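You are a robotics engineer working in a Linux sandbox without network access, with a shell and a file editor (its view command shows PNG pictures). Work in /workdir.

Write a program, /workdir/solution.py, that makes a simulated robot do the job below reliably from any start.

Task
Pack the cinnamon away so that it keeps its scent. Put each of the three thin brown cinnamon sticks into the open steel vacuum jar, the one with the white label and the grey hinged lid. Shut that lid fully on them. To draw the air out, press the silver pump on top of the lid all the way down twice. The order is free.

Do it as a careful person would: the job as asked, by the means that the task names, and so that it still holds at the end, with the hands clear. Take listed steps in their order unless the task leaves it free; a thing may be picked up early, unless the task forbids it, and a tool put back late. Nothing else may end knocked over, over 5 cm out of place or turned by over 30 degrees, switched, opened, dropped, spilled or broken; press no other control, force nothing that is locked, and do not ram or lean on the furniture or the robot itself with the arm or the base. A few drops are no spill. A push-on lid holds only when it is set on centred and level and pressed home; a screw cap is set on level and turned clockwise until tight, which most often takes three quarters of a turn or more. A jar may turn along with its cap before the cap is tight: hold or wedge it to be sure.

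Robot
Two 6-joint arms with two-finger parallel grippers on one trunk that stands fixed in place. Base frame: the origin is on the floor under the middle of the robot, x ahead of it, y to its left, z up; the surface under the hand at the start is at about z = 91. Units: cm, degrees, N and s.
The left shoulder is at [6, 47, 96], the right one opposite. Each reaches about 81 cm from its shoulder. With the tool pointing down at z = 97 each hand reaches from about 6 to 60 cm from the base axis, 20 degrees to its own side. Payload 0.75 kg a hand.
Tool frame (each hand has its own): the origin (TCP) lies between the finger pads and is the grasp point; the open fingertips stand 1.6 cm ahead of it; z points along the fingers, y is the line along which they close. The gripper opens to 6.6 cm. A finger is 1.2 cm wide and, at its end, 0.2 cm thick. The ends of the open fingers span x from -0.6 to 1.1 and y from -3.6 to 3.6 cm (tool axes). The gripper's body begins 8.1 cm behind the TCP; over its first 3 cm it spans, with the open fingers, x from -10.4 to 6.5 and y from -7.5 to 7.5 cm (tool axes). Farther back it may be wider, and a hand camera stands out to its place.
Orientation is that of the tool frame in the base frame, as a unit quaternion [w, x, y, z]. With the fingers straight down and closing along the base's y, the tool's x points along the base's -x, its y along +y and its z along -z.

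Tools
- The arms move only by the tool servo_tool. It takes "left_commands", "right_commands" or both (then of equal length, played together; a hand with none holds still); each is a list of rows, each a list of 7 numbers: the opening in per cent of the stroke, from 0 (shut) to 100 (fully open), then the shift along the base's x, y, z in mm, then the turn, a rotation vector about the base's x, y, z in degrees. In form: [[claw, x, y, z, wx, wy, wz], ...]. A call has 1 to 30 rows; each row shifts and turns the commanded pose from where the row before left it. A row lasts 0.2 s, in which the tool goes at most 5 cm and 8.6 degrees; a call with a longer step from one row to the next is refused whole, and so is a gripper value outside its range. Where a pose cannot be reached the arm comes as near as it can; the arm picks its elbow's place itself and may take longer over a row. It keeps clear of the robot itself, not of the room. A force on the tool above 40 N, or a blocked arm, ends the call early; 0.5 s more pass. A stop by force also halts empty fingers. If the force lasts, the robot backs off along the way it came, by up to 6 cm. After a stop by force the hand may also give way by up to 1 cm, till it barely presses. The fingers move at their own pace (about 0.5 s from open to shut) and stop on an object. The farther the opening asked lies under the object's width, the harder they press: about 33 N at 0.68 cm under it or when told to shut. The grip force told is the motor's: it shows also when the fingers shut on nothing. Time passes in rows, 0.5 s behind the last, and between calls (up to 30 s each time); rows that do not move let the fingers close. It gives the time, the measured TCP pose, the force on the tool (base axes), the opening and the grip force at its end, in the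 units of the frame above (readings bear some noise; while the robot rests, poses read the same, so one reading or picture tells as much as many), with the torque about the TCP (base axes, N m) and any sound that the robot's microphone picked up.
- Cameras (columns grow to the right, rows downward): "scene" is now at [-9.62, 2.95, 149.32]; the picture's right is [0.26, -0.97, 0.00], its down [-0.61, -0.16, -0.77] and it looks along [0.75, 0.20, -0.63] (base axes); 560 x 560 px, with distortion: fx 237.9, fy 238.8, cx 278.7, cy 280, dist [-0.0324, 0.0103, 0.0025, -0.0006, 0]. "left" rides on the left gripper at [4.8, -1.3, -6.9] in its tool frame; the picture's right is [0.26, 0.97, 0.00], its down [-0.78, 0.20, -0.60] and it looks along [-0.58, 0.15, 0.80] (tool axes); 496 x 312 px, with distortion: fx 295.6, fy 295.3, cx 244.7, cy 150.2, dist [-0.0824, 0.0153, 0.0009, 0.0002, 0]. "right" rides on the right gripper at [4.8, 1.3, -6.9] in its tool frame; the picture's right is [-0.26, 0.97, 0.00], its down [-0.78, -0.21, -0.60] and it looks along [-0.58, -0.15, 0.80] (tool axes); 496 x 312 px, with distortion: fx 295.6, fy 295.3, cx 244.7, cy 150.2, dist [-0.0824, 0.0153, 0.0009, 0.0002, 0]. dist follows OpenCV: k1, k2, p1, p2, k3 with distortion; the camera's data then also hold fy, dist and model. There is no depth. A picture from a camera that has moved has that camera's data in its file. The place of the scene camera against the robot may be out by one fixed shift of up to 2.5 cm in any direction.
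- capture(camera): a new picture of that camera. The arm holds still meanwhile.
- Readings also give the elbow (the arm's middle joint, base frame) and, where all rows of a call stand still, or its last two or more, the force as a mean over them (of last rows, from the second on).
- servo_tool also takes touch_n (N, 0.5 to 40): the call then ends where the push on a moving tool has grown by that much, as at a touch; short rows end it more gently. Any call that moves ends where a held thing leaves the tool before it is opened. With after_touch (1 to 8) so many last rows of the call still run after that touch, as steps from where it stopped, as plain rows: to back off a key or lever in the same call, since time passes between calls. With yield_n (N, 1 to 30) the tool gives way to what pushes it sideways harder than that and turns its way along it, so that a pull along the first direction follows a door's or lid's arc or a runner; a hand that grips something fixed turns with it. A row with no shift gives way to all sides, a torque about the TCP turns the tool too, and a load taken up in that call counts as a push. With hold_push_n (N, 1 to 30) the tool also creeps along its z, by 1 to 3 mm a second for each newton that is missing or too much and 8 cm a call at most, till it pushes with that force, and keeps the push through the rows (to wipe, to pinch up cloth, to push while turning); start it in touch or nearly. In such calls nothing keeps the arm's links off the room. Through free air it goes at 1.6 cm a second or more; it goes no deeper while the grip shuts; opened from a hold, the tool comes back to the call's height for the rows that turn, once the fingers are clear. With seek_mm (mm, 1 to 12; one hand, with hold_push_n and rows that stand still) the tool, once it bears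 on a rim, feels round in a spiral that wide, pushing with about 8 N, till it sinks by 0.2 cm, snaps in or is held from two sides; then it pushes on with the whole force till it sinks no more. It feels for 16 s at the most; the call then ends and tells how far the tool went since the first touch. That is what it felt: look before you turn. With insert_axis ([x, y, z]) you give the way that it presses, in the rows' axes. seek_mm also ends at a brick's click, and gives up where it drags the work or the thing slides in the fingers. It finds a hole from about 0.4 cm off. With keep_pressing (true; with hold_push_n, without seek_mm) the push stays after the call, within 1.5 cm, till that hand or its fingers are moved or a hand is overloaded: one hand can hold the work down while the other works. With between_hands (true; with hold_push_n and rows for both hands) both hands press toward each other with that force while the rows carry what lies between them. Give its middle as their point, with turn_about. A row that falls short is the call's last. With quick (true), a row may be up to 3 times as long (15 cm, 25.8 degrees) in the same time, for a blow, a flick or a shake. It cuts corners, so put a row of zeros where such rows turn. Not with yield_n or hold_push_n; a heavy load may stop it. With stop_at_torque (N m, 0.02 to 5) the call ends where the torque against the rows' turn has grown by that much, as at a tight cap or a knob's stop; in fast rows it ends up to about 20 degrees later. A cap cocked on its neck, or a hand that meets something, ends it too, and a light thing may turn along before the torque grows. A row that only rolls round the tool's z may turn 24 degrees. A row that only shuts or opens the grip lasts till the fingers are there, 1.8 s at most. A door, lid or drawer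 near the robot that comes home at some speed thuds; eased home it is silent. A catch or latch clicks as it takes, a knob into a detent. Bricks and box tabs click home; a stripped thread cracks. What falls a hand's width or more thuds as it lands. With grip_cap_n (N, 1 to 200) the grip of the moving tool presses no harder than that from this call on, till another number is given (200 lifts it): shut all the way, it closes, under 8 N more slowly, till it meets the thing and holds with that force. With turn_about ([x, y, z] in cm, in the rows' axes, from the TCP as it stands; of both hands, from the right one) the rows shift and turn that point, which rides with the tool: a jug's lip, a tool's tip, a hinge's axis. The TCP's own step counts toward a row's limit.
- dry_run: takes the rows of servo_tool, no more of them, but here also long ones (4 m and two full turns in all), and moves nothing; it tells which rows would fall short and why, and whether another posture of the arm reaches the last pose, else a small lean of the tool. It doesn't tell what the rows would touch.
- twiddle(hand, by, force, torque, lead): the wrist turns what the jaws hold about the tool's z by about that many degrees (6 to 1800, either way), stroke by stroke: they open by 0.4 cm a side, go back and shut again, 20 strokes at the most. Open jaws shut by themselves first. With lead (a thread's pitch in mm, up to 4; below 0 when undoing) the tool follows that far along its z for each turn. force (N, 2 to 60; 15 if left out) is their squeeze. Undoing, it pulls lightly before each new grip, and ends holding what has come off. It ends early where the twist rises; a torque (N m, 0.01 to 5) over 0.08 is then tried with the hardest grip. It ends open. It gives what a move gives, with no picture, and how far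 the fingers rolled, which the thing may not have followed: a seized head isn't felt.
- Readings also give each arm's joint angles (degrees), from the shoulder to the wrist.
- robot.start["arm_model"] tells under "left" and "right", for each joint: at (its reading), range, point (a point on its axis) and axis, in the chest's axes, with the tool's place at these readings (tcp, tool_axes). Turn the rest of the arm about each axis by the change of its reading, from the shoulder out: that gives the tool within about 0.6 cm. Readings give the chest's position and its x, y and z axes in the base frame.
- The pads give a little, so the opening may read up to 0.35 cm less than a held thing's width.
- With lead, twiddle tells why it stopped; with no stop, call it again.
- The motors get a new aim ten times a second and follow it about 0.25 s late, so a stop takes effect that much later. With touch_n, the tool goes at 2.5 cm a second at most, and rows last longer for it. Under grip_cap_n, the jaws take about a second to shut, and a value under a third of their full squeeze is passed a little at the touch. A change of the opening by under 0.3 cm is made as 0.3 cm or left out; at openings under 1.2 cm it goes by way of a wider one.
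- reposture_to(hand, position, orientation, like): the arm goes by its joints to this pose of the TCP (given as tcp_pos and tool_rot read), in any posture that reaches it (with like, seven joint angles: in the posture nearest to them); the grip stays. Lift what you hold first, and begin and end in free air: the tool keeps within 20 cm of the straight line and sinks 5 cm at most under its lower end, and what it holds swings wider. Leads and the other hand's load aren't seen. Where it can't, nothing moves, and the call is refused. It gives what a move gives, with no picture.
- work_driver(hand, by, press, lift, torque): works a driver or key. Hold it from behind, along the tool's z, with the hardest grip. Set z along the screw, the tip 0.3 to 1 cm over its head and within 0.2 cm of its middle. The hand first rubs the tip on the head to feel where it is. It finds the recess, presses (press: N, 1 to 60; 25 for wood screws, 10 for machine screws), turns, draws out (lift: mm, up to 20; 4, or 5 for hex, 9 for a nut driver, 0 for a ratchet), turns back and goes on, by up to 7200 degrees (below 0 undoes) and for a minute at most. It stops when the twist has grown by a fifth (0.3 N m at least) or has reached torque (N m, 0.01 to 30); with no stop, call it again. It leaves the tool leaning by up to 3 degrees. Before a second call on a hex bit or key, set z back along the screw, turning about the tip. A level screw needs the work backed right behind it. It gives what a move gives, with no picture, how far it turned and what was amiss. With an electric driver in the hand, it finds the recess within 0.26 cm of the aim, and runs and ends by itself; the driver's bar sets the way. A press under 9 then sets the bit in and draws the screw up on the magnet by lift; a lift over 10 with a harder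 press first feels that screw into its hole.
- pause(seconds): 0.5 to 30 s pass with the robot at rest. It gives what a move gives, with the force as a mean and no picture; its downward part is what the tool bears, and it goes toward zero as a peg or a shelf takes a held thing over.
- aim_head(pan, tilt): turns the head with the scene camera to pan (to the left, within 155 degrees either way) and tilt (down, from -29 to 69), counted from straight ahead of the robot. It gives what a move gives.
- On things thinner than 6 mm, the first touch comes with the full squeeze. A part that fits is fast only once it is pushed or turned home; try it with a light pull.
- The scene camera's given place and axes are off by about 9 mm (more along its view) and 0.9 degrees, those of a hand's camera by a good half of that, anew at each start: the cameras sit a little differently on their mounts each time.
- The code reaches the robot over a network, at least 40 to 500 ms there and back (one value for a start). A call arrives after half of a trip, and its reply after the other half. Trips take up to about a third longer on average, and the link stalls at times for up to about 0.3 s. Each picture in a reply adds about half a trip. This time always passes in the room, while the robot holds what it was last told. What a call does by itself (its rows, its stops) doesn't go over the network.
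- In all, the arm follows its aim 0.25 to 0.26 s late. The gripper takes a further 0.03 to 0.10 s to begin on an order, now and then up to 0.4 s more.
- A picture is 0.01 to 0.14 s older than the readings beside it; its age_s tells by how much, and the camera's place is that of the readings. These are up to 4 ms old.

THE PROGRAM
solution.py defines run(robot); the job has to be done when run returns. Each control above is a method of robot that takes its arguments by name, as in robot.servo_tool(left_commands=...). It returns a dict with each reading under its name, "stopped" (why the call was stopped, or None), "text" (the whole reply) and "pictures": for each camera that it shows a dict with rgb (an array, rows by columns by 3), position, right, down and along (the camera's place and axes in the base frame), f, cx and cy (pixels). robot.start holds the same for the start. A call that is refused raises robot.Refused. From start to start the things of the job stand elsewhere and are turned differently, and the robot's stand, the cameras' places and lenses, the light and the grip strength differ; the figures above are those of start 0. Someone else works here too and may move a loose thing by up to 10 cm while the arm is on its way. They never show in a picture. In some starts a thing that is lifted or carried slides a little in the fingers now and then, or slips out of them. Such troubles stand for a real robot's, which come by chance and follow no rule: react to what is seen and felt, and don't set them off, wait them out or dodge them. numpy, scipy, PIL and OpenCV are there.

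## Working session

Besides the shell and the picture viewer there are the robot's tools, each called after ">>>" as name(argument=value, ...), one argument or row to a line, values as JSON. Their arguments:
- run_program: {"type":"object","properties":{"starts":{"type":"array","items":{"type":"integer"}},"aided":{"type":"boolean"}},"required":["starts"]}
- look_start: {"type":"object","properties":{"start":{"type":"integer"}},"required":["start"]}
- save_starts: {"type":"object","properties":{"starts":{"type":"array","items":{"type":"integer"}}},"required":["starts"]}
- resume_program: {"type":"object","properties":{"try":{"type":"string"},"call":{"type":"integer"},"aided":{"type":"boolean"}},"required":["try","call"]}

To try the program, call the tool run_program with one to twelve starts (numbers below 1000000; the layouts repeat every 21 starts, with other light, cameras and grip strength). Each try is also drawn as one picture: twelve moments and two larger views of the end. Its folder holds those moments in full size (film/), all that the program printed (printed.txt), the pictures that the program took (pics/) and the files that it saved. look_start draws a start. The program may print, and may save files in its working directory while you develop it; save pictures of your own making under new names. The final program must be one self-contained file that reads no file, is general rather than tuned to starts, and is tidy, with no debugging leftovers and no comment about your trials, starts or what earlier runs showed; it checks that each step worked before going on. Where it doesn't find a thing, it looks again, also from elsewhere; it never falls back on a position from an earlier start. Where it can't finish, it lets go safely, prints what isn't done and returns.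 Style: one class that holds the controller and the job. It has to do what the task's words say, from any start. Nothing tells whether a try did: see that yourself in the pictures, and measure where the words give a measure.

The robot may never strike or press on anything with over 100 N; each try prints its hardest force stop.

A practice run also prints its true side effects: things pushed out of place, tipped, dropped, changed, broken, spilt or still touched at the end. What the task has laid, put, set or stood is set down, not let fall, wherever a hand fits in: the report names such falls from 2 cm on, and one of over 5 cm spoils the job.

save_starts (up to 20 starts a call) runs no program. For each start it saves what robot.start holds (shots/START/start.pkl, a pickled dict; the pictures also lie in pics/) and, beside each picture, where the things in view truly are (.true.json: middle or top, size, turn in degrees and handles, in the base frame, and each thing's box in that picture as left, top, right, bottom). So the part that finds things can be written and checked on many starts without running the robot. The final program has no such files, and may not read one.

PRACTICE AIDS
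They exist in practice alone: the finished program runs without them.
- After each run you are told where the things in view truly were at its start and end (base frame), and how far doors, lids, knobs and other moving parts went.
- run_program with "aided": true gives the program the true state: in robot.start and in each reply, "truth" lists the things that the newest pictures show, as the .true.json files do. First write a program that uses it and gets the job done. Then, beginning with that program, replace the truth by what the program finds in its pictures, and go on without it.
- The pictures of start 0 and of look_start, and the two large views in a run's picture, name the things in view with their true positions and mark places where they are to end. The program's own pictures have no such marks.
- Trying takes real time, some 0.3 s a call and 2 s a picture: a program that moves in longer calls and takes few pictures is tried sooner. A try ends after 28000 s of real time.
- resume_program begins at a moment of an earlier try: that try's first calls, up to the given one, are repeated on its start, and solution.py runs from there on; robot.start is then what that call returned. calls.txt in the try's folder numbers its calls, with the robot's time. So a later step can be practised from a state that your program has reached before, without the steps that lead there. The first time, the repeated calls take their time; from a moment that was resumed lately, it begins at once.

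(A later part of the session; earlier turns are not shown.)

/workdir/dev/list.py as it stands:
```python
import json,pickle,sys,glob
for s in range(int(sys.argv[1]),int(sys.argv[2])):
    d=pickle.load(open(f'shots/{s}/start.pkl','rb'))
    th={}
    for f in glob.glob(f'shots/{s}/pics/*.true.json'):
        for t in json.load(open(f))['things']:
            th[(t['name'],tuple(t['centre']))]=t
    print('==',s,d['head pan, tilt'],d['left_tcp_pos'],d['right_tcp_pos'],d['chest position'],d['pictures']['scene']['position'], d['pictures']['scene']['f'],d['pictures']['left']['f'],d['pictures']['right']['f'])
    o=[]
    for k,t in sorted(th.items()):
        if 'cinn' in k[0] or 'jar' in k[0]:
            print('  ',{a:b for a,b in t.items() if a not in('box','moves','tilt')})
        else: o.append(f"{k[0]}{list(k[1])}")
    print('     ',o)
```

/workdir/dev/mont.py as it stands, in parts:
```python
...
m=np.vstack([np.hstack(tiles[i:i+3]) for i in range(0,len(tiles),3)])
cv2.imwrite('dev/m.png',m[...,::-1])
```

>>> run_program(
  starts=[2],
  aided=true,
)

```text
start 2: the program ran to its end; ended at 18 s after 21 calls; force stops 0; side effects: none; picture: runs/003_start2/film.png
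truly, at the start (base frame, cm): cinnamon stick middle [43.1, 13.0, 91.4], turned -110.0 degrees; vacuum jar middle [38.0, -7.3, 97.5], turned -65.0 degrees; cinnamon stick middle [32.8, 22.4, 91.4], turned 130.0 degrees; cinnamon stick middle [40.5, -19.1, 91.4], turned -68.0 degrees; vacuum jar lid middle [46.3, -3.5, 109.6], turned to 110.0 degrees (shut 0.0, open 110.0); bread slice middle [38.3, -43.5, 92.9]; sponge middle [38.0, 40.0, 92.5]; bread board middle [38.5, -37.0, 91.6], turned 90.0 degrees; bread slice middle [38.3, -30.5, 92.9]; toaster browning dial middle [51.2, -43.0, 94.8], turned to 100.0 degrees (shut 0.0, open 250.0); toaster cancel button middle [51.5, -37.0, 94.8], slid to -0.0 (shut 0.0, open 0.2); toaster lever middle [62.1, -40.0, 103.6], slid to -0.0 (shut 0.0, open 7.6); toaster middle [65.2, -40.0, 100.5], turned -90.0 degrees; plate drawer middle [50.3, -46.1, 76.6], slid to 0.0 (shut 0.0, open 39.0)
truly, at the end (base frame, cm): cinnamon stick middle [43.1, 13.0, 91.4], turned -110.0 degrees; vacuum jar middle [38.0, -7.3, 97.5], turned -65.0 degrees; cinnamon stick middle [32.8, 22.4, 91.4], turned 130.0 degrees; cinnamon stick middle [40.5, -19.1, 91.4], turned -68.0 degrees; vacuum jar lid middle [46.3, -3.5, 109.6], turned to 110.0 degrees (shut 0.0, open 110.0); sponge middle [38.0, 40.0, 92.5]; dishwasher program dial middle [31.3, 18.3, 77.7], turned to 0.0 degrees (shut 0.0, open 240.0); bread slice middle [38.3, -30.5, 92.9]
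truly, parts that move: vacuum jar lid turns from 0 (shut) to 110 (open) degrees: 110 at the start, 110 to 110 on the way, 110 at the end; toaster browning dial turns from 0 (shut) to 250 (open) degrees: 100 at the start, 100 to 100 on the way, 100 at the end; toaster cancel button slides from 0 (shut) to 2 (open) mm: -0 at the start, -0 to -0 on the way, -0 at the end; toaster lever slides from 0 (shut) to 76 (open) mm: -0 at the start, -0 to -0 on the way, -0 at the end; plate drawer slides from 0 (shut) to 390 (open) mm: 0 at the start, 0 to 0 on the way, 0 at the end; dishwasher program dial turns from 0 (shut) to 240 (open) degrees: 0 at the start, 0 to 0 on the way, 0 at the end; dishwasher power button slides from 0 (shut) to 2 (open) mm: -0 at the start, -0 to -0 on the way, -0 at the end
, 'shut_open': [0.0, 110.0]}, {'name': 'bread slice', 'centre': [38.3, -43.5, 92.9], 'corners': [[34.1, -38.6, 93.2], [34.1, -48.4, 93.2], [43.2, -48.3, 93.2], [43.2, -38.7, 93.2]], 'top_z': 93.5}, {'name': 'sponge', 'centre': [38.0, 40.0, 92.5], 'corners': [[34.7, 44.3, 92.7], [35.5, 35.2, 92.7], [41.3, 35.7, 92.7], [40.5, 44.8, 92.7]], 'top_z': 94.0}, {'name': 'bread board', 'centre': [38.5, -37.0, 91.6], 'size': [27.0, 14.0, 1.2], 'yaw': 90.0, 'tilt': 0, 'foot_top_z': [91.0, 92.2]}, {'name': 'bread slice', 'centre': [38.3, -30.5, 92.9], 'corners': [[34.1, -25.6, 93.2], [34.1, -35.4, 93.2], [43.2, -35.3, 93.2], [43.2, -25.7, 93.2]], 'top_z': 93.5}, {'name': 'toaster browning dial', 'centre': [51.2, -43.0, 94.8], 'handles': [[51.1, -43.0, 94.8]], 'moves': 'turns', 'axis': [1.0, 0.0, 0.0], 'pivot': [51.8, -43.0, 94.8], 'now': 100.0, 'shut_open': [0.0, 250.0]}, {'name': 'toaster cancel button', 'centre': [51.5, -37.0, 94.8], 'handles': [[51.4, -37.0, 94.8]], 'moves': 'slides', 'axis':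 [1.0, 0.0, 0.0], 'now': -0.0, 'shut_open': [0.0, 0.2]}, {'name': 'toaster lever', 'centre': [62.1, -40.0, 103.6], 'handles': [[50.2, -40.0, 107.3]], 'moves': 'slides', 'axis': [0.0, 0.0, -1.0], 'now': -0.0, 'shut_open': [0.0, 7.6]}, {'name': 'toaster', 'centre': [65.2, -40.0, 100.5], 'size': [17.0, 27.0, 19.0], 'yaw': -90.0, 'tilt': 0, 'foot_top_z': [91.0, 110.0]}, {'name': 'plate drawer', 'centre': [50.3, -46.1, 76.6], 'handles': [[28.9, -46.1, 78.8]], 'moves': 'slides', 'axis': [-1.0, 0.0, 0.0], 'now': 0.0, 'shut_open': [0.0, 39.0]}], 'pictures': {}}
left err [ 4.1  19.22 -7.92] [ 1.000e-01 -1.085e+02 -1.103e+02] None [-9.0, 8.4, -11.6] 6.6 3.7 []
right err [-0.08 -0.12  0.25] [-0.5 -0.5 -0.6] None [1.5, -1.9, 5.4] 6.6 7.1 []
taken
left err [ 4.09 18.93 -8.13] [ 80.3 100.7  69.9] None [-12.5, 8.7, -12.1] 0.0 9.5 []
left err [ 4.1  18.88 -8.13] [ 80.2 100.8  69.7] None [-11.8, 8.4, -13.7] 0.99 11.3 []
left err [ 4.11 18.88 -8.11] [ 80.1 101.1  70. ] None [-8.3, 5.6, -8.3] 3.3 12.7 []
left err [ 4.12 18.87 -8.1 ] [ 79.9 101.2  70. ] None [-7.0, 5.6, -6.9] 3.3 13.8 []
left err [ 4.13 18.87 -8.1 ] [ 79.9 101.2  70. ] None [-7.0, 4.5, -6.3] 3.3 14.7 []
left err [ 4.14 18.87 -8.09] [ 79.9 101.2  70. ] None [-7.1, 4.0, -6.2] 3.3 15.6 []
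left err [ 4.24 18.79 -7.99] [ 79.9 101.2  70.1] None [4.5, -4.0, 6.7] 3.3 16.5 []
left err [ 4.31 18.77 -7.98] [ 80.1 101.2  69.8] None [3.9, -3.4, 7.7] 3.3 17.3 []
left err [ 4.34 18.72 -8.04] [ 80.2 101.5  69.8] None [5.3, -4.1, 8.3] 3.3 18.2 []
```

```bash
cd /workdir; ls -R runs/003_start2 | head -50; cut -c1-900 runs/003_start2/printed.txt | head -40; cat runs/003_start2/calls.txt | cut -c1-250 | head -8
```

```text
runs/003_start2:
calls.txt
film
film.png
log.pkl
pics
printed.txt
solution.py

runs/003_start2/film:
00_0s.png
01_0s.png
02_7s.png
03_7s.png
04_7s.png
05_7s.png
06_10s.png
07_10s.png
08_15s.png
09_15s.png
10_18s.png
11_18s.png

runs/003_start2/pics:
000_left.json
000_left.png
000_right.json
000_right.png
000_scene.json
000_scene.png
006_scene.json
006_scene.png
007_right.json
007_right.png
008_left.json
008_left.png
010_scene.json
010_scene.png
011_right.json
011_right.png
012_left.json
012_left.png
014_left.json
014_left.png
016_left.json
016_left.png
left err [ 4.22 19.01 -8.08] [-1.000e-01 -1.094e+02 -1.099e+02] None [-10.2, 1.4, -10.3] 6.6 1.4 []
t: 1.4
left_tcp_pos: [29.22, 44.01, 116.92]
left_tool_rot: [-0.153, -0.152, 0.976, 0.002]
left_wrist_force: [-10.2, 1.4, -10.3]
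left_torque: [0.04, -0.33, 0.02]
left_grip_width: 6.6
left_grip_force: 0.0
left_joint angles: [4.1, -9.8, 0.0, 81.5, 4.6, 125.4, 24.0]
left_elbow: [6.81, 46.9, 126.62]
left hand out of reach, approached as far as the arm can: row 4 (row 4: joint 5 at its end (1 is at the shoulder); short by 0.4 cm and 3.0 degrees)
right_tcp_pos: [30.02, -47.01, 115.83]
right_tool_rot: [-0.003, 0.002, 1.0, -0.001]
right_wrist_force: [-1.2, 0.5, -0.8]
right_torque: [-0.05, -0.27, -0.06]
right_grip_width: 6.6
right_grip_force: 0.1
right_joint angles: [0.0, -19.3, 0.0, 90.8, -0.1, 108.9, 0.1]
right_elbow: [1.7, -47.0, 126.3]
left joints allow a turn about the tool's z of: [200.0, -150.0]
chest position: [-0.0, 0.01, 96.02]
chest axes: [[1.0, 0.0, 0.0], [0.0, 1.0, 0.0], [0.0, 0.0, 1.0]]
head pan, tilt: [9.5, 36.6]
dict_keys(['stopped', 'text', 't', 'left_tcp_pos', 'left_tool_rot', 'left_wrist_force', 'left_torque', 'left_grip_width', 'left_grip_force', 'left_joint angles', 'left_elbow', 'left hand out of reach, approached as far as the arm can', 'right_tcp_pos', 'right_tool_rot', 'right_wrist_force', 'right_torque', 'right_grip_width', 'right_grip_force', 'right_joint angles', 'right_elbow', "left joints allow a turn about the tool's z of", 'chest position', 'chest axes', 'head pan, tilt', 'truth', 'pictures'])
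{'stopped': None, 'text': 'left hand would fall short: row 1, 2 (row 1: joint 5 at its end (1 is at the shoulder); short by 37.5 cm and 0.0 degrees; no clear posture reaches the last pose from here)', 'left hand would fall short': 'row 1, 2 (row 1: joint 5 at its end (1 is at the shoulder); short by 37.5 cm and 0.0 degrees; no clear posture reaches the last pose from here)', 'truth': [{'name': 'cinnamon stick', 'centre': [43.1, 13.0, 91.4], 'size': [1.1, 7.0, 0.9], 'yaw': -110.0, 'tilt': 0, 'foot_top_z': [91.0, 91.9]}, {'name': 'vacuum jar', 'centre': [38.0, -7.3, 97.5], 'size': [11.6, 11.2, 13.0], 'yaw': -65.0, 'tilt': 0, 'foot_top_z': [91.0, 104.0]}, {'name': 'cinnamon stick', 'centre': [32.8, 22.4, 91.4], 'size': [1.1, 7.0, 0.9], 'yaw': 130.0, 'tilt': 0, 'foot_top_z': [91.0, 91.9]}, {'name': 'cinnamon stick', 'centre': [40.5, -19.1, 91.4], 'size': [1.1, 7.0, 0.9], 'yaw': -68.0, 'tilt'
left err [ 4.1  19.22 -7.92] [ 1.000e-01 -1.085e+02 -1.103e+02] None [-9.0, 8.4, -11.6] 6.6 3.7 []
right err [-0.08 -0.12  0.25] [-0.5 -0.5 -0.6] None [1.5, -1.9, 5.4] 6.6 7.1 []
taken
left err [ 4.09 18.93 -8.13] [ 80.3 100.7  69.9] None [-12.5, 8.7, -12.1] 0.0 9.5 []
left err [ 4.1  18.88 -8.13] [ 80.2 100.8  69.7] None [-11.8, 8.4, -13.7] 0.99 11.3 []
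left err [ 4.11 18.88 -8.11] [ 80.1 101.1  70. ] None [-8.3, 5.6, -8.3] 3.3 12.7 []
left err [ 4.12 18.87 -8.1 ] [ 79.9 101.2  70. ] None [-7.0, 5.6, -6.9] 3.3 13.8 []
left err [ 4.13 18.87 -8.1 ] [ 79.9 101.2  70. ] None [-7.0, 4.5, -6.3] 3.3 14.7 []
left err [ 4.14 18.87 -8.09] [ 79.9 101.2  70. ] None [-7.1, 4.0, -6.2] 3.3 15.6 []
left err [ 4.24 18.79 -7.99] [ 79.9 101.2  70.1] None [4.5, -4.0, 6.7] 3.3 16.5 []
left err [ 4.31 18.77 -7.98] [ 80.1 101.2  69.8] None [3.9, -3.4, 7.7] 3.3 17.3 []
left err [ 4.34 18.72 -8.04] [ 80.2 101.5  69.8] None [5.3, -4.1, 8.3] 3.3 18.2 []
1 1.4 s servo_tool
2 1.6 s dry_run
3 3.7 s servo_tool
4 7.1 s servo_tool
5 7.4 s capture
6 7.6 s capture
7 7.8 s capture
8 9.5 s servo_tool
```

View /workdir/runs/003_start2/film.png

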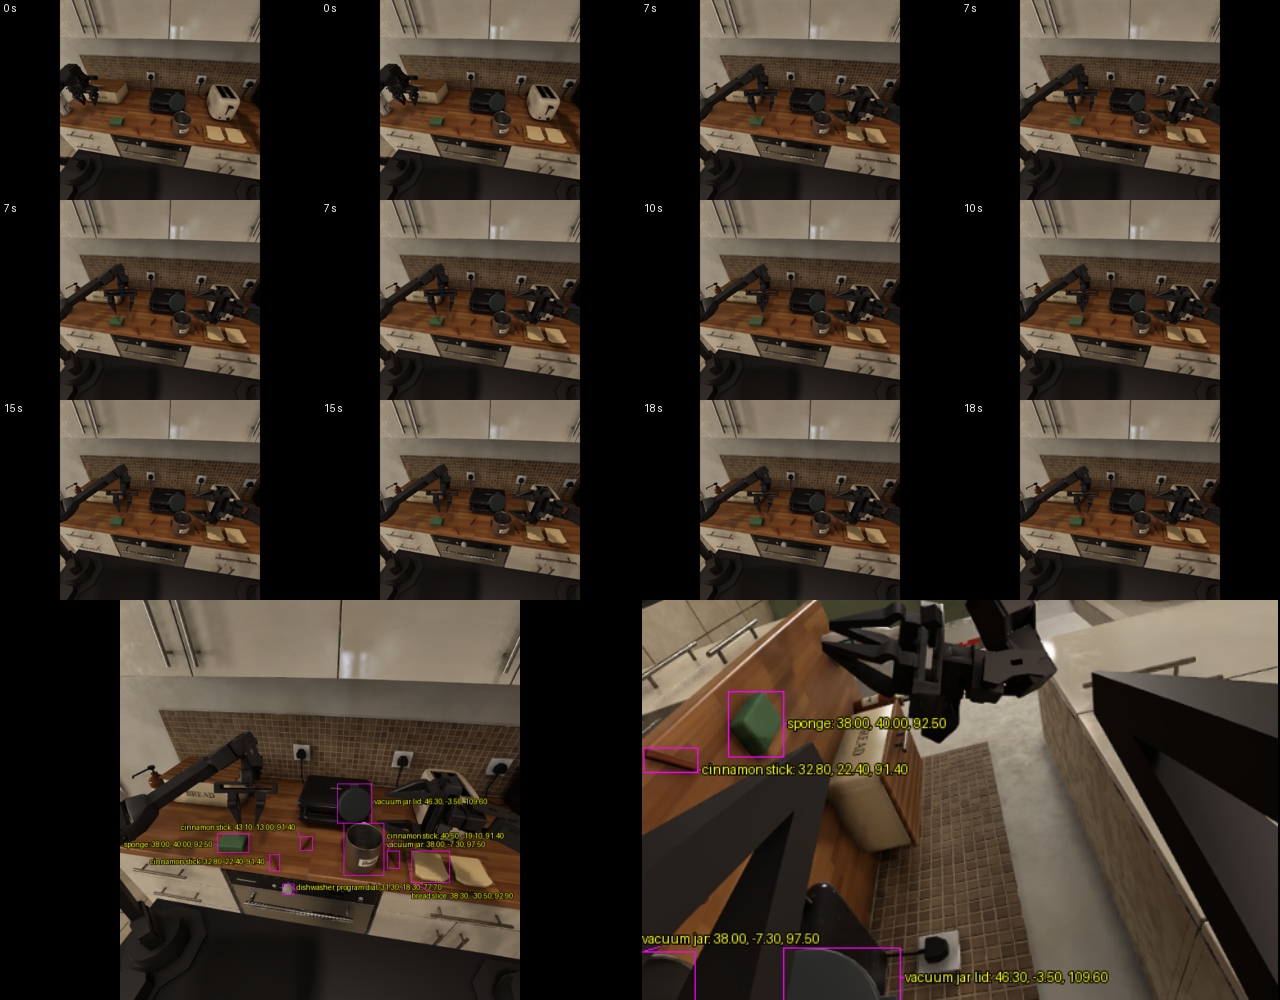

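```bash
cd /workdir
cat > dev/lib.py <<'E'
import numpy as np, pickle, cv2
from scipy.spatial.transform import Rotation as Rot
def unit(v):
    v=np.asarray(v,float); return v/np.linalg.norm(v)
def frame(z,y):
    z=unit(z);y=np.array(y,float);y=unit(y-z*(y@z))
    return np.c_[np.cross(y,z),y,z]
def rotm(axis,deg):
    return Rot.from_rotvec(unit(axis)*np.radians(deg)).as_matrix()
def pose(r,h):
    q=r[h+'_tool_rot']; return np.array(r[h+'_tcp_pos']), Rot.from_quat([q[1],q[2],q[3],q[0]]).as_matrix()
def rv(R): return Rot.from_matrix(R).as_rotvec(degrees=True)
def project(pic,P):
    P=np.asarray(P,float); d=P-pic['position']
    z=d@pic['along']; x=d@pic['right']/z; y=d@pic['down']/z
    k1,k2,p1,p2,k3=pic['dist']; r2=x*x+y*y; s=1+r2*(k1+r2*(k2+r2*k3))
    return np.stack([pic['f']*(x*s+2*p1*x*y+p2*(r2+2*x*x))+pic['cx'],pic['fy']*(y*s+p1*(r2+2*y*y)+2*p2*x*y)+pic['cy']],-1)
def rays(pic,uv):
    uv=np.asarray(uv,float).reshape(-1,1,2)
    K=np.array([[pic['f'],0,pic['cx']],[0,pic['fy'],pic['cy']],[0,0,1]])
    n=cv2.undistortPoints(uv,K,np.asarray(pic['dist'],float)).reshape(-1,2)
    d=n[:,:1]*pic['right']+n[:,1:]*pic['down']+pic['along']
    return d/np.linalg.norm(d,axis=1,keepdims=True)
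class Arm:
    def __init__(s,start,h):
        m=start['arm_model'][h]; s.h=h; k=[0,1,3,4,5,6]
        s.at=np.array(m['at'])[k]; s.rng=np.array(m['range'])[k]
        s.pt=np.array(m['point'])[k]+start['chest position']; s.ax=np.array(m['axis'])[k]
        s.tcp=np.array(m['tcp'])+start['chest position']; s.R0=Rot.from_matrix(np.array(m['tool_axes']).T).as_matrix()
    def fk(s,q):
        R=np.eye(3);t=np.zeros(3);pts=[];axs=[]
        for i in range(6):
            pts.append(R@s.pt[i]+t);axs.append(R@s.ax[i])
            Ri=rotm(s.ax[i],q[i]-s.at[i]); t=t+R@(s.pt[i]-Ri@s.pt[i]); R=R@Ri
        return R@s.tcp+t,R@s.R0,np.array(pts),np.array(axs)
    def ik(s,p,R,q0):
        q=np.array(q0,float)
        for it in range(100):
            pp,RR,pts,axs=s.fk(q)
            e=np.r_[p-pp,20*np.radians(rv(R@RR.T))]
            if np.linalg.norm(e)<1e-3: return q
            J=np.r_[np.cross(axs,pp-pts).T,20*axs.T]
            dq=np.degrees(np.linalg.solve(J.T@J+0.05*np.eye(6),J.T@e)); dq*=min(1,15/abs(dq).max())
            q=np.clip(q+dq,s.rng[:,0]+1,s.rng[:,1]-1)
        return None
class Ctl:
    def __init__(s,robot):
        s.robot=robot; s.arm={h:Arm(robot.start,h) for h in('left','right')}
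        s.q={h:s.arm[h].at.copy() for h in s.arm}; s.log=[]; s.last=robot.start
        s.cmd={h:pose(robot.start,h) for h in s.arm}
    def rows(s,h,poses,g,**kw):
        rows=[];p0,R0=s.cmd[h]
        for p,R in poses:
            rows.append([g,*((p-p0)*10),*rv(R@R0.T)]);p0,R0=p,R
        for i in range(0,len(rows),30):
            r=s.robot.servo_tool(**{h+'_commands':rows[i:i+30]},**kw)
        s.cmd[h]=(p0,R0); s.last=r
        pm,Rm=pose(r,h); s.q[h]=np.array(r[h+'_joint angles'])[[0,1,3,4,5,6]]
        print(h,'to',p0.round(1),'err',(pm-p0).round(2),rv(Rm@R0.T).round(1),r['stopped'],r[h+'_wrist_force'],r[h+'_grip_width'],r['t'],[l for l in r['text'].split('\n') if 'reach' in l or 'sound' in l or 'heard' in l])
        return r
    def goj(s,h,p,R,g,seed=None):
        a=s.arm[h];q0=s.q[h];q1=a.ik(np.array(p,float),R,q0 if seed is None else seed)
        if q1 is None: print('NO IK',p); return
        n=2
        while True:
            ps=[s.cmd[h]]+[a.fk(q0+(q1-q0)*(i+1)/n)[:2] for i in range(n)]
            if all(np.linalg.norm(b[0]-c[0])<3.5 and np.linalg.norm(rv(b[1]@c[1].T))<8 for b,c in zip(ps,ps[1:])): break
            n+=1
        return s.rows(h,ps[1:],g)
    def gol(s,h,p,R,g,step=3,**kw):
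        p0,R0=s.cmd[h]; p=np.array(p,float); R=R0 if R is None else R; w=rv(R@R0.T)
        n=int(max(np.linalg.norm(p-p0)/step,np.linalg.norm(w)/7))+1
        return s.rows(h,[(p0+(p-p0)*(i+1)/n,Rot.from_rotvec(w*(i+1)/n,degrees=True).as_matrix()@R0) for i in range(n)],g,**kw)
    def cap(s,c,tag=''):
        r=s.robot.capture(camera=c); s.log.append(dict(cam=c,tag=tag,pic=r['pictures'][c],truth=r.get('truth'),state={k:v for k,v in s.last.items() if k not in('pictures','truth','text')})); return r
    def save(s): pickle.dump(s.log,open('log.pkl','wb'))
E
cat > dev/e2.py <<'E'
def run(robot):
    c=Ctl(robot)
    D=frame([0,0,-1],[0,1,0])
    c.goj('left',[22,12,112],D,100)
    print(robot.capture(camera='left').keys())
    # right camera looks at the left gripper
    z=unit([0,1,0.2]); Rr=frame([0.0,1,-0.45],[1,0,0])
    for sgn in (1,-1):
        Rr=frame([0.0,1,-0.35],[sgn,0,0])
        print(sgn,Rr[:,0],c.arm['right'].ik(np.array([22,-10,113.]),Rr,c.q['right']))
    Rr=frame([0.0,1,-0.35],[-1,0,0])
    c.goj('right',[22,-8,112],Rr,100)
    c.cap('right');c.cap('scene');c.cap('left')
    for a,g in ((-45,100),(-90,100),(-90,0),(0,0),(90,25)):
        c.goj('left',[22,12,112],rotm([0,0,1],a)@D,g)
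        c.cap('right');c.cap('left')
    c.save()
E
cat dev/lib.py dev/e2.py > solution.py
```

```text
(no output)
```

>>> run_program(
  starts=[2],
  aided=true,
)

```text
start 2: the program ran to its end; ended at 24 s after 21 calls; force stops 0; side effects: none; picture: runs/004_start2/film.png
truly, at the start (base frame, cm): cinnamon stick middle [43.1, 13.0, 91.4], turned -110.0 degrees; vacuum jar middle [38.0, -7.3, 97.5], turned -65.0 degrees; cinnamon stick middle [32.8, 22.4, 91.4], turned 130.0 degrees; cinnamon stick middle [40.5, -19.1, 91.4], turned -68.0 degrees; vacuum jar lid middle [46.3, -3.5, 109.6], turned to 110.0 degrees (shut 0.0, open 110.0); bread slice middle [38.3, -43.5, 92.9]; sponge middle [38.0, 40.0, 92.5]; bread board middle [38.5, -37.0, 91.6], turned 90.0 degrees; bread slice middle [38.3, -30.5, 92.9]; toaster browning dial middle [51.2, -43.0, 94.8], turned to 100.0 degrees (shut 0.0, open 250.0); toaster cancel button middle [51.5, -37.0, 94.8], slid to -0.0 (shut 0.0, open 0.2); toaster lever middle [62.1, -40.0, 103.6], slid to -0.0 (shut 0.0, open 7.6); toaster middle [65.2, -40.0, 100.5], turned -90.0 degrees; plate drawer middle [50.3, -46.1, 76.6], slid to 0.0 (shut 0.0, open 39.0)
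truly, at the end (base frame, cm): cinnamon stick middle [43.1, 13.0, 91.4], turned -110.0 degrees; vacuum jar middle [38.0, -7.3, 97.5], turned -65.0 degrees; cinnamon stick middle [32.8, 22.4, 91.4], turned 130.0 degrees; cinnamon stick middle [40.5, -19.1, 91.4], turned -68.0 degrees; vacuum jar lid middle [46.3, -3.5, 109.6], turned to 110.0 degrees (shut 0.0, open 110.0); bread slice middle [38.3, -30.5, 92.9]; dishwasher program dial middle [31.3, 18.3, 77.7], turned to 0.0 degrees (shut 0.0, open 240.0); dishwasher start button middle [32.2, -9.4, 77.1], slid to -0.0 (shut 0.0, open 0.2); sponge middle [38.0, 40.0, 92.5]; bread board middle [38.5, -37.0, 91.6], turned 90.0 degrees; bread slice middle [38.3, -43.5, 92.9]; sandwich press plate middle [64.3, 4.0, 100.3], turned to -0.0 degrees (shut 0.0, open 100.0)
truly, parts that move: vacuum jar lid turns from 0 (shut) to 110 (open) degrees: 110 at the start, 110 to 110 on the way, 110 at the end; toaster browning dial turns from 0 (shut) to 250 (open) degrees: 100 at the start, 100 to 100 on the way, 100 at the end; toaster cancel button slides from 0 (shut) to 2 (open) mm: -0 at the start, -0 to -0 on the way, -0 at the end; toaster lever slides from 0 (shut) to 76 (open) mm: -0 at the start, -0 to -0 on the way, -0 at the end; plate drawer slides from 0 (shut) to 390 (open) mm: 0 at the start, 0 to 0 on the way, 0 at the end; dishwasher program dial turns from 0 (shut) to 240 (open) degrees: 0 at the start, 0 to 0 on the way, 0 at the end; dishwasher start button slides from 0 (shut) to 2 (open) mm: -0 at the start, -0 to -0 on the way, -0 at the end; dishwasher power button slides from 0 (shut) to 2 (open) mm: -0 at the start, -0 to -0 on the way, -0 at the end
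left to [ 22.  12. 112.] err [ 0.06  0.08 -0.27] [ 0.9  0.1 -0.2] None [-5.9, 13.7, -8.4] 6.6 3.5 []
dict_keys(['stopped', 'text', 'taken', 'truth', 'pictures'])
1 [-0.          0.33035042  0.94385836] [ 48.55940029 -20.81031223 123.49676826  75.10728255  40.28856888
  92.9448327 ]
-1 [-0.         -0.33035042 -0.94385836] [ 48.56815075 -20.81122094 123.47492279  74.93923555  40.28992043
 -86.90986594]
right to [ 22.  -8. 112.] err [ 0.07 -0.06  0.4 ] [ 0.5 -0.2  0.1] None [1.9, -0.6, 7.5] 6.6 9.3 []
left to [ 22.  12. 112.] err [ 0.   -0.25 -0.45] [ 0.6 -0.1  0.3] None [2.9, -8.2, 7.4] 6.6 11.9 []
left to [ 22.  12. 112.] err [-0.08 -0.2  -0.53] [0.6 0.4 0.2] None [-1.5, 4.5, -4.4] 6.6 14.3 []
left to [ 22.  12. 112.] err [ 0.   -0.21 -0.58] [0.4 0.6 0.2] None [-0.1, 2.3, -2.7] 0.0 16.3 []
left to [ 22.  12. 112.] err [-0.05 -0.08 -0.3 ] [ 1.  -0.1 -0.1] None [-5.4, 13.4, -10.3] 0.0 19.9 []
left to [ 22.  12. 112.] err [-0.04 -0.02 -0.21] [ 1.5  0.2 -0.3] None [-2.0, 5.7, -3.4] 1.6 23.5 []
```

```bash
cd /workdir; cat > dev/showlog.py <<'E'
import pickle,sys,cv2,numpy as np
L=pickle.load(open(sys.argv[1]+'/log.pkl','rb'))
sel=sys.argv[2]
cols=int(sys.argv[3]) if len(sys.argv)>3 else 3
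gam=float(sys.argv[4]) if len(sys.argv)>4 else 1
idx=[i for i,l in enumerate(L) if l['cam'] in sel.split(',')] if sel[0].isalpha() else [int(i) for i in sel.split(',')]
T=[]
for i in idx:
    im=L[i]['pic']['rgb']; im=((im/255.)**gam*255).astype(np.uint8)
    if im.shape[0]==560: im=im[150:462,32:528].copy()
    cv2.putText(im,f"{i} {L[i]['tag']}",(4,16),0,0.5,(255,255,0),1); T.append(im)
while len(T)%cols: T.append(T[0]*0)
cv2.imwrite('dev/m.png',np.vstack([np.hstack(T[i:i+cols]) for i in range(0,len(T),cols)])[...,::-1])
E
python3 dev/showlog.py runs/004_start2 0,3,5,7,9,11,2,8,12 3 0.55
```

```text
(no output)
```

View /workdir/dev/m.png

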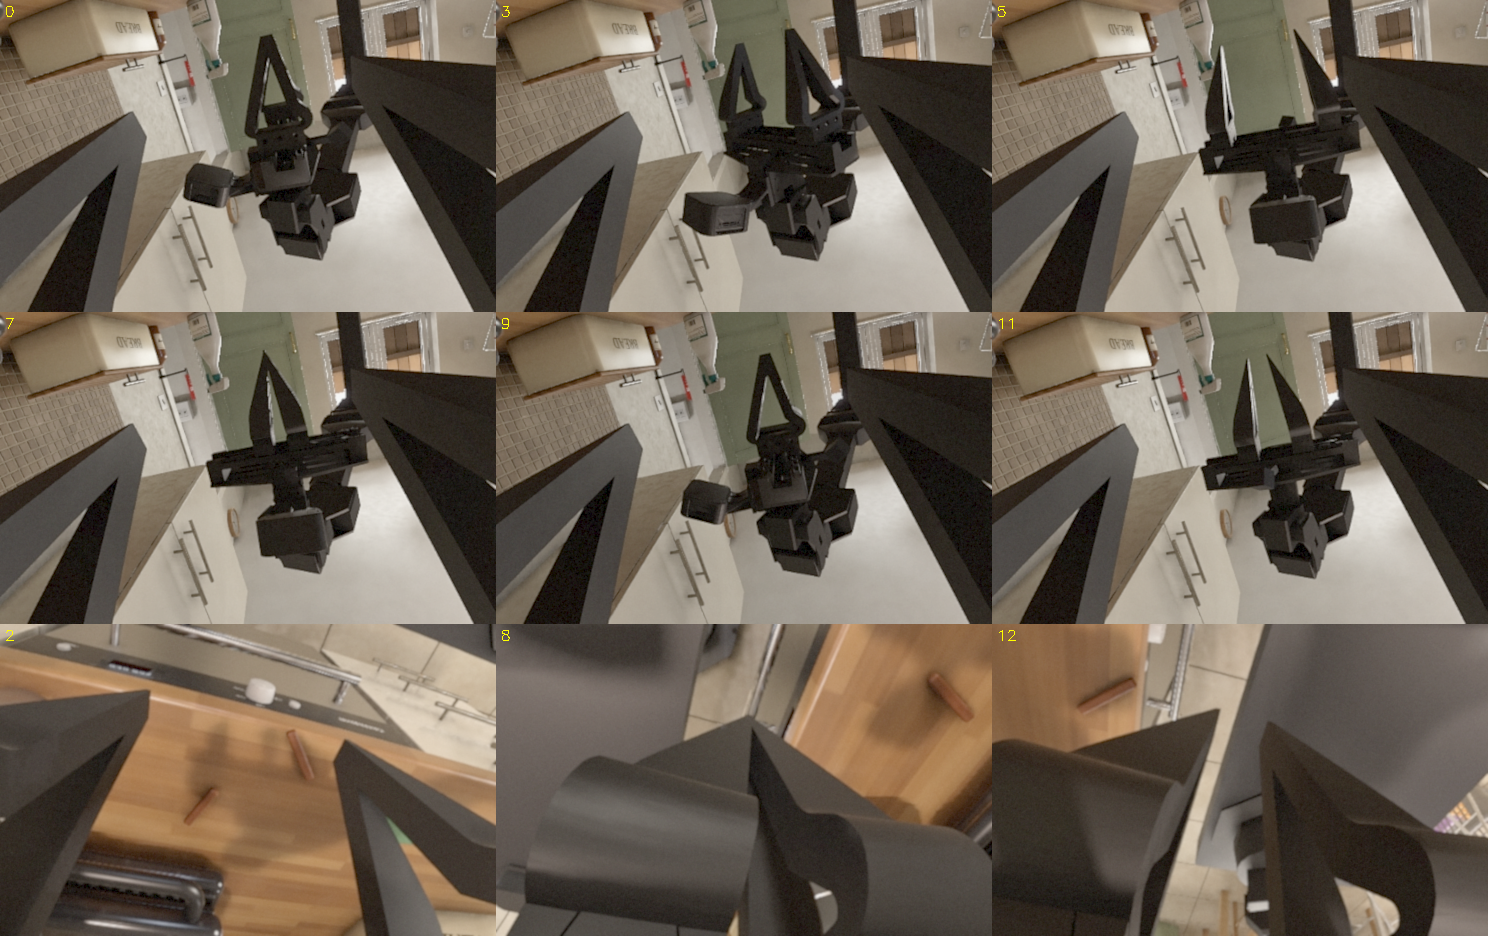

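```bash
cd /workdir; cat > dev/rect.py <<'E'
import sys; sys.path.insert(0,'dev')
from lib import *
L=pickle.load(open('runs/004_start2/log.pkl','rb'))
T=[]
for i,ax in ((9,0),(7,1),(11,1)):
    l=L[i];p,R=pose(l['state'],'left');pic=l['pic']
    S=22
    a,z=np.meshgrid(np.arange(-12,10,1/S),np.arange(-26,4,1/S))
    P=p+a[...,None]*R[:,ax]+z[...,None]*R[:,2]
    uv=project(pic,P).astype(np.float32)
    im=cv2.remap(pic['rgb'],uv[...,0],uv[...,1],cv2.INTER_CUBIC); im=((im/255.)**.45*255).astype(np.uint8)
    o=im.copy()
    for v in range(-12,10,2): cv2.line(o,(int((v+12)*S),0),(int((v+12)*S),9999),(255,255,0) if v==0 else (0,255,255),1);cv2.putText(im,str(v),(int((v+12)*S),12),0,.4,(255,0,0))
    for v in range(-26,4,2): cv2.line(o,(0,int((v+26)*S)),(9999,int((v+26)*S)),(255,255,0) if v==0 else (0,255,255),1);cv2.putText(im,str(v),(0,int((v+26)*S)),0,.4,(255,0,0))
    T.append(cv2.addWeighted(im,.75,o,.25,0))
cv2.imwrite('dev/m.png',np.hstack(T)[...,::-1])
# hand-camera orientation error from the truth
for l in L:
    if l['cam']=='scene': continue
    for t in l['truth']:
        if 'cinn' in t['name']: print(l['cam'],t['centre'],project(l['pic'],t['centre']).round(0),t.get('box'))
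E
python3 dev/rect.py | head -12
```

```text
right [43.1, 13.0, 91.4] [ -4. -80.] None
right [32.8, 22.4, 91.4] [135. -78.] None
right [40.5, -19.1, 91.4] [13111.  6851.] None
left [43.1, 13.0, 91.4] [207. 184.] None
left [32.8, 22.4, 91.4] [308. 133.] None
left [40.5, -19.1, 91.4] [-68. 113.] None
right [43.1, 13.0, 91.4] [ -4. -77.] None
right [32.8, 22.4, 91.4] [134. -76.] None
right [40.5, -19.1, 91.4] [14243.  7346.] None
left [43.1, 13.0, 91.4] [339. 168.] None
left [32.8, 22.4, 91.4] [396.  57.] None
left [40.5, -19.1, 91.4] [126. 240.] None
```

View /workdir/dev/m.png

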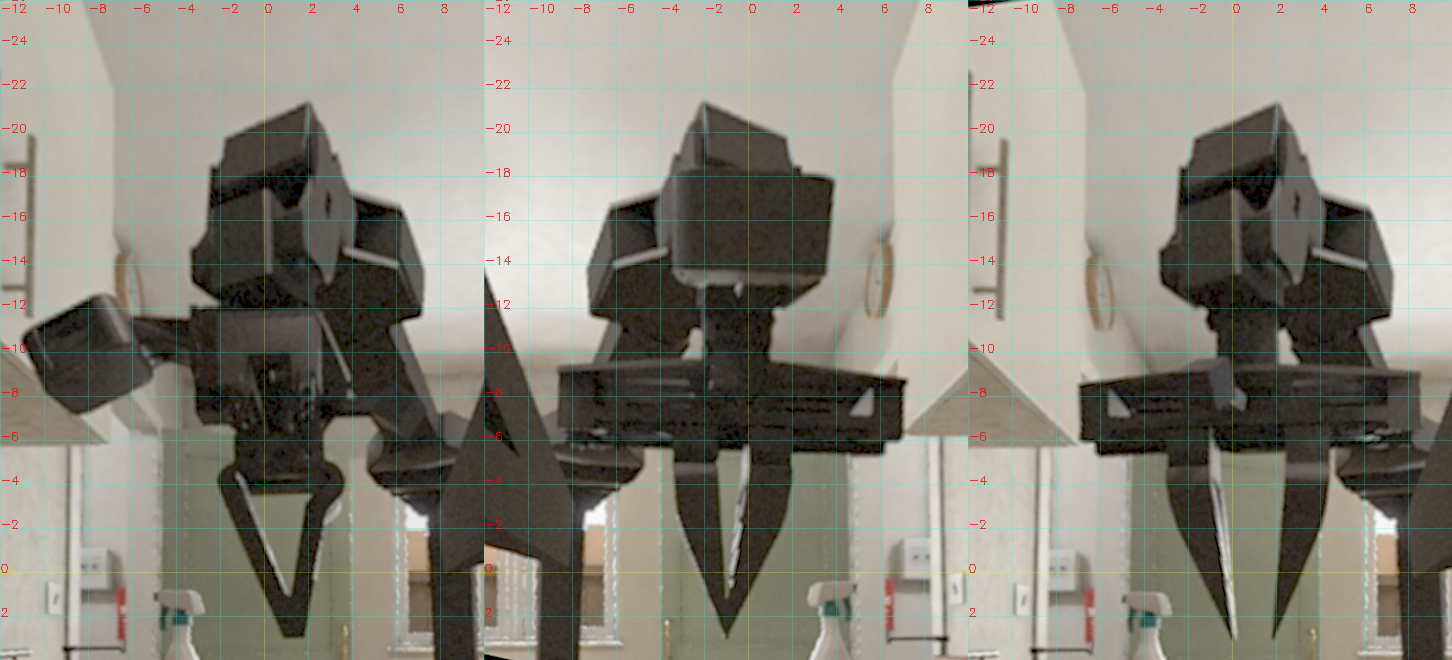

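```bash
cd /workdir
cat > dev/e3.py <<'E'
def find(tr,name): return [t for t in tr if t['name']==name]
def tilted(az,tilt,roll=0):
    a=np.radians(az);t=np.radians(tilt)
    z=np.array([np.cos(a)*np.sin(t),np.sin(a)*np.sin(t),-np.cos(t)])
    return rotm(z,roll)@frame(z,[-np.sin(a),np.cos(a),0])
def run(robot):
    c=Ctl(robot); tr=robot.start['truth']
    jar=np.array(find(tr,'vacuum jar')[0]['centre']); 
    st=[t for t in find(tr,'cinnamon stick') if abs(t['centre'][0]-32.8)<.2][0]
    p=np.array(st['centre']); az=st['yaw']+90-180
    R=tilted(az,0)
    c.goj('left',p+[0,0,14],R,100); c.cap('left','high')
    c.gol('left',p+[0,0,5],R,100); c.cap('left','low')
    c.gol('left',p+[0,0,3],R,55); c.cap('left','55')
    r=c.gol('left',p+[0,0,-0.5],R,55,step=0.5,touch_n=4); print(r['text']); c.cap('left','touch')
    r=c.robot.servo_tool(left_commands=[[55,0,0,0,0,0,0]]*2); print(r['left_tcp_pos'],r['left_wrist_force'])
    r=c.robot.servo_tool(left_commands=[[55,0,0,2,0,0,0]]); print(r['left_tcp_pos'],r['left_wrist_force'])
    r=c.robot.servo_tool(left_commands=[[0,0,0,0,0,0,0]]); print(r['left_tcp_pos'],r['left_wrist_force'],r['left_grip_width'],r['left_grip_force'])
    c.last=r;c.cap('left','grip')
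    c.cmd['left']=pose(r,'left')
    c.gol('left',p+[0,0,19],R,0); c.cap('left','lift')
    az=np.degrees(np.arctan2(jar[1]-47,jar[0]-6))
    R=tilted(az,42)
    c.goj('left',[jar[0]-2,jar[1]+4,112],R,0); c.cap('left','over');c.cap('scene')
    c.gol('left',[jar[0],jar[1],105.],R,0); c.cap('left','in');c.cap('scene')
    r=c.gol('left',[jar[0],jar[1],105.],R,45); print(r['text']);c.cap('left','rel')
    c.gol('left',[jar[0]-4,jar[1]+7,114],R,100); c.cap('left','after');c.cap('scene')
    c.goj('left',[30,35,115],tilted(0,0),100)
    c.save()
E
cat dev/lib.py dev/e3.py > solution.py
```

```text
(no output)
```

>>> run_program(
  starts=[2],
  aided=true,
)

```text
start 2: the program ran to its end; ended at 26 s after 26 calls; force stops 0; side effects: none; picture: runs/005_start2/film.png
truly, at the start (base frame, cm): cinnamon stick middle [43.1, 13.0, 91.4], turned -110.0 degrees; vacuum jar middle [38.0, -7.3, 97.5], turned -65.0 degrees; cinnamon stick middle [32.8, 22.4, 91.4], turned 130.0 degrees; cinnamon stick middle [40.5, -19.1, 91.4], turned -68.0 degrees; vacuum jar lid middle [46.3, -3.5, 109.6], turned to 110.0 degrees (shut 0.0, open 110.0); bread slice middle [38.3, -43.5, 92.9]; sponge middle [38.0, 40.0, 92.5]; bread board middle [38.5, -37.0, 91.6], turned 90.0 degrees; bread slice middle [38.3, -30.5, 92.9]; toaster browning dial middle [51.2, -43.0, 94.8], turned to 100.0 degrees (shut 0.0, open 250.0); toaster cancel button middle [51.5, -37.0, 94.8], slid to -0.0 (shut 0.0, open 0.2); toaster lever middle [62.1, -40.0, 103.6], slid to -0.0 (shut 0.0, open 7.6); toaster middle [65.2, -40.0, 100.5], turned -90.0 degrees; plate drawer middle [50.3, -46.1, 76.6], slid to 0.0 (shut 0.0, open 39.0)
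truly, at the end (base frame, cm): cinnamon stick middle [43.1, 13.0, 91.4], turned -110.0 degrees; vacuum jar middle [38.1, -7.3, 97.5], turned -64.0 degrees; cinnamon stick middle [40.5, -19.1, 91.4], turned -68.0 degrees; vacuum jar lid middle [46.3, -3.3, 109.6], turned to 110.0 degrees (shut 0.0, open 110.0); sponge middle [38.0, 40.0, 92.5]; bread slice middle [38.3, -43.5, 92.9]; bread board middle [38.5, -37.0, 91.6], turned 90.0 degrees; bread slice middle [38.3, -30.5, 92.9]; toaster browning dial middle [51.2, -43.0, 94.8], turned to 100.0 degrees (shut 0.0, open 250.0); toaster cancel button middle [51.5, -37.0, 94.8], slid to -0.0 (shut 0.0, open 0.2); toaster lever middle [62.1, -40.0, 103.6], slid to -0.0 (shut 0.0, open 7.6); dishwasher power button middle [32.2, 24.1, 77.1], slid to -0.0 (shut 0.0, open 0.2); toaster middle [65.2, -40.0, 100.5], turned -90.0 degrees; dishwasher program dial middle [31.3, 18.3, 77.7], turned to 0.0 degrees (shut 0.0, open 240.0); plate drawer middle [50.3, -46.1, 76.6], slid to 0.0 (shut 0.0, open 39.0)
truly, parts that move: vacuum jar lid turns from 0 (shut) to 110 (open) degrees: 110 at the start, 110 to 110 on the way, 110 at the end; toaster browning dial turns from 0 (shut) to 250 (open) degrees: 100 at the start, 100 to 100 on the way, 100 at the end; toaster cancel button slides from 0 (shut) to 2 (open) mm: -0 at the start, -0 to -0 on the way, -0 at the end; toaster lever slides from 0 (shut) to 76 (open) mm: -0 at the start, -0 to -0 on the way, -0 at the end; plate drawer slides from 0 (shut) to 390 (open) mm: 0 at the start, 0 to 0 on the way, 0 at the end; dishwasher program dial turns from 0 (shut) to 240 (open) degrees: 0 at the start, 0 to 0 on the way, 0 at the end; sandwich press plate turns from 0 (shut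) to 100 (open) degrees: -0 at the start, -0 to -0 on the way, -0 at the end; dishwasher start button slides from 0 (shut) to 2 (open) mm: -0 at the start, -0 to -0 on the way, -0 at the end
[0.005, -0.344, 0.939, 0.005]
left_wrist_force: [-2.6, 1.3, -0.9]
left_torque: [-0.27, -0.28, -0.05]
left_grip_width: 3.6
left_grip_force: 0.0
left_joint angles: [43.2, 6.1, 0.0, 108.7, -0.8, 65.4, 83.7]
left_elbow: [12.59, 40.8, 125.18]
right_tcp_pos: [30.01, -47.02, 115.83]
right_tool_rot: [-0.004, 0.002, 1.0, 0.0]
right_wrist_force: [-0.8, 1.5, -1.2]
right_torque: [-0.03, -0.18, 0.0]
right_grip_width: 6.6
right_grip_force: 0.0
right_joint angles: [0.0, -19.3, 0.0, 90.8, 0.0, 108.9, 0.1]
right_elbow: [1.7, -47.0, 126.3]
left joints allow a turn about the tool's z of: [250.0, -90.0]
chest position: [-0.0, 0.01, 96.02]
chest axes: [[1.0, 0.0, 0.0], [0.0, 1.0, 0.0], [0.0, 0.0, 1.0]]
head pan, tilt: [9.5, 36.6]
stopped in row 7 (left hand): the force on the tool changed by as much as was asked; the commanded pose now lies on the row's line, as far along as the tool got
[32.52, 22.48, 92.65] [-0.5, 1.4, -2.0]
[32.48, 22.52, 92.65] [-1.3, 1.5, -3.9]
[32.45, 22.57, 92.67] [-0.4, 1.5, -0.5] 0.68 33.4
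left to [ 32.8  22.4 110.4] err [ 0.22 -0.31 -0.71] [ 0.9  0.5 -0.2] None [-2.1, 2.2, -7.6] 0.65 13.3 []
left to [ 36.   -3.3 112. ] err [ 0.28  0.13 -0.25] [ 0.9  1.4 -0.7] None [-10.4, 17.1, -8.5] 0.65 17.1 []
left to [ 38.   -7.3 105. ] err [ 0.19  0.09 -0.45] [ 1.1  1.5 -0.8] None [-11.3, 19.5, -4.8] 0.65 18.9 []
left to [ 38.   -7.3 105. ] err [ 0.25  0.   -0.49] [ 0.9  1.3 -0.9] None [-10.9, 17.8, -5.1] 2.92 20.4 []
t: 20.4
left_tcp_pos: [38.25, -7.3, 104.51]
left_tool_rot: [0.297, 0.47, 0.812, -0.179]
left_wrist_force: [-10.9, 17.8, -5.1]
left_mean force: [-11.38, 18.56, -5.07]
left_torque: [0.32, 0.1, -0.01]
left_grip_width: 2.92
left_grip_force: 0.3
left_joint angles: [58.8, 30.1, 0.0, 58.4, 2.0, 51.0, -2.0]
left_elbow: [16.52, 29.68, 119.01]
right_tcp_pos: [30.0, -47.02, 115.82]
right_tool_rot: [-0.004, 0.002, 1.0, 0.0]
right_wrist_force: [-0.1, 0.6, -0.2]
right_mean force: [-0.3, 0.27, -0.42]
right_torque: [-0.03, -0.11, -0.03]
right_grip_width: 6.6
right_grip_force: 0.1
right_joint angles: [-0.1, -19.3, 0.0, 90.8, 0.0, 109.0, 0.1]
right_elbow: [1.7, -47.0, 126.3]
left joints allow a turn about the tool's z of: [170.0, -170.0]
chest position: [-0.0, 0.01, 96.02]
chest axes: [[1.0, 0.0, 0.0], [0.0, 1.0, 0.0], [0.0, 0.0, 1.0]]
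head pan, tilt: [9.5, 36.6]
left to [ 34.   -0.3 114. ] err [ 0.68 -0.79 -1.51] [ 1.6  1.7 -1. ] None [11.1, -18.1, 7.2] 6.6 22.4 []
left to [ 30.  35. 115.] err [ 0.68 -0.51 -0.05] [-0.6  1.  -0.5] None [11.2, -6.1, 8.0] 6.6 26.1 []
```

```bash
cd /workdir; head -8 runs/005_start2/printed.txt; python3 dev/showlog.py runs/005_start2 0,1,3,4,5,6,8,10,11,7,9,12 3 0.7
```

```text
left to [ 32.8  22.4 105.4] err [-0.36  0.2  -0.25] [ 1.2  0.2 -0.2] None [-8.4, 7.9, -4.0] 6.6 2.5 []
left to [32.8 22.4 96.4] err [-0.15 -0.08  0.31] [ 0.6 -0.4 -0.3] None [0.5, -1.2, 6.5] 6.6 4.0 []
left to [32.8 22.4 94.4] err [-0.24 -0.01  0.26] [ 0.8 -0.2  0.1] None [1.2, -1.3, 5.7] 3.6 5.6 []
left to [32.8 22.4 90.9] err [-0.17 -0.06  1.75] [ 0.7 -0.3  0.2] stopped in row 7 (left hand): the force on the tool changed by as much as was asked; the commanded pose now lies on the row's line, as far along as the tool got [-2.6, 1.3, -0.9] 3.6 7.9 []
t: 7.9
left_tcp_pos: [32.63, 22.34, 92.65]
left_tool_rot: [0.005, -0.344, 0.939, 0.005]
left_wrist_force: [-2.6, 1.3, -0.9]
```

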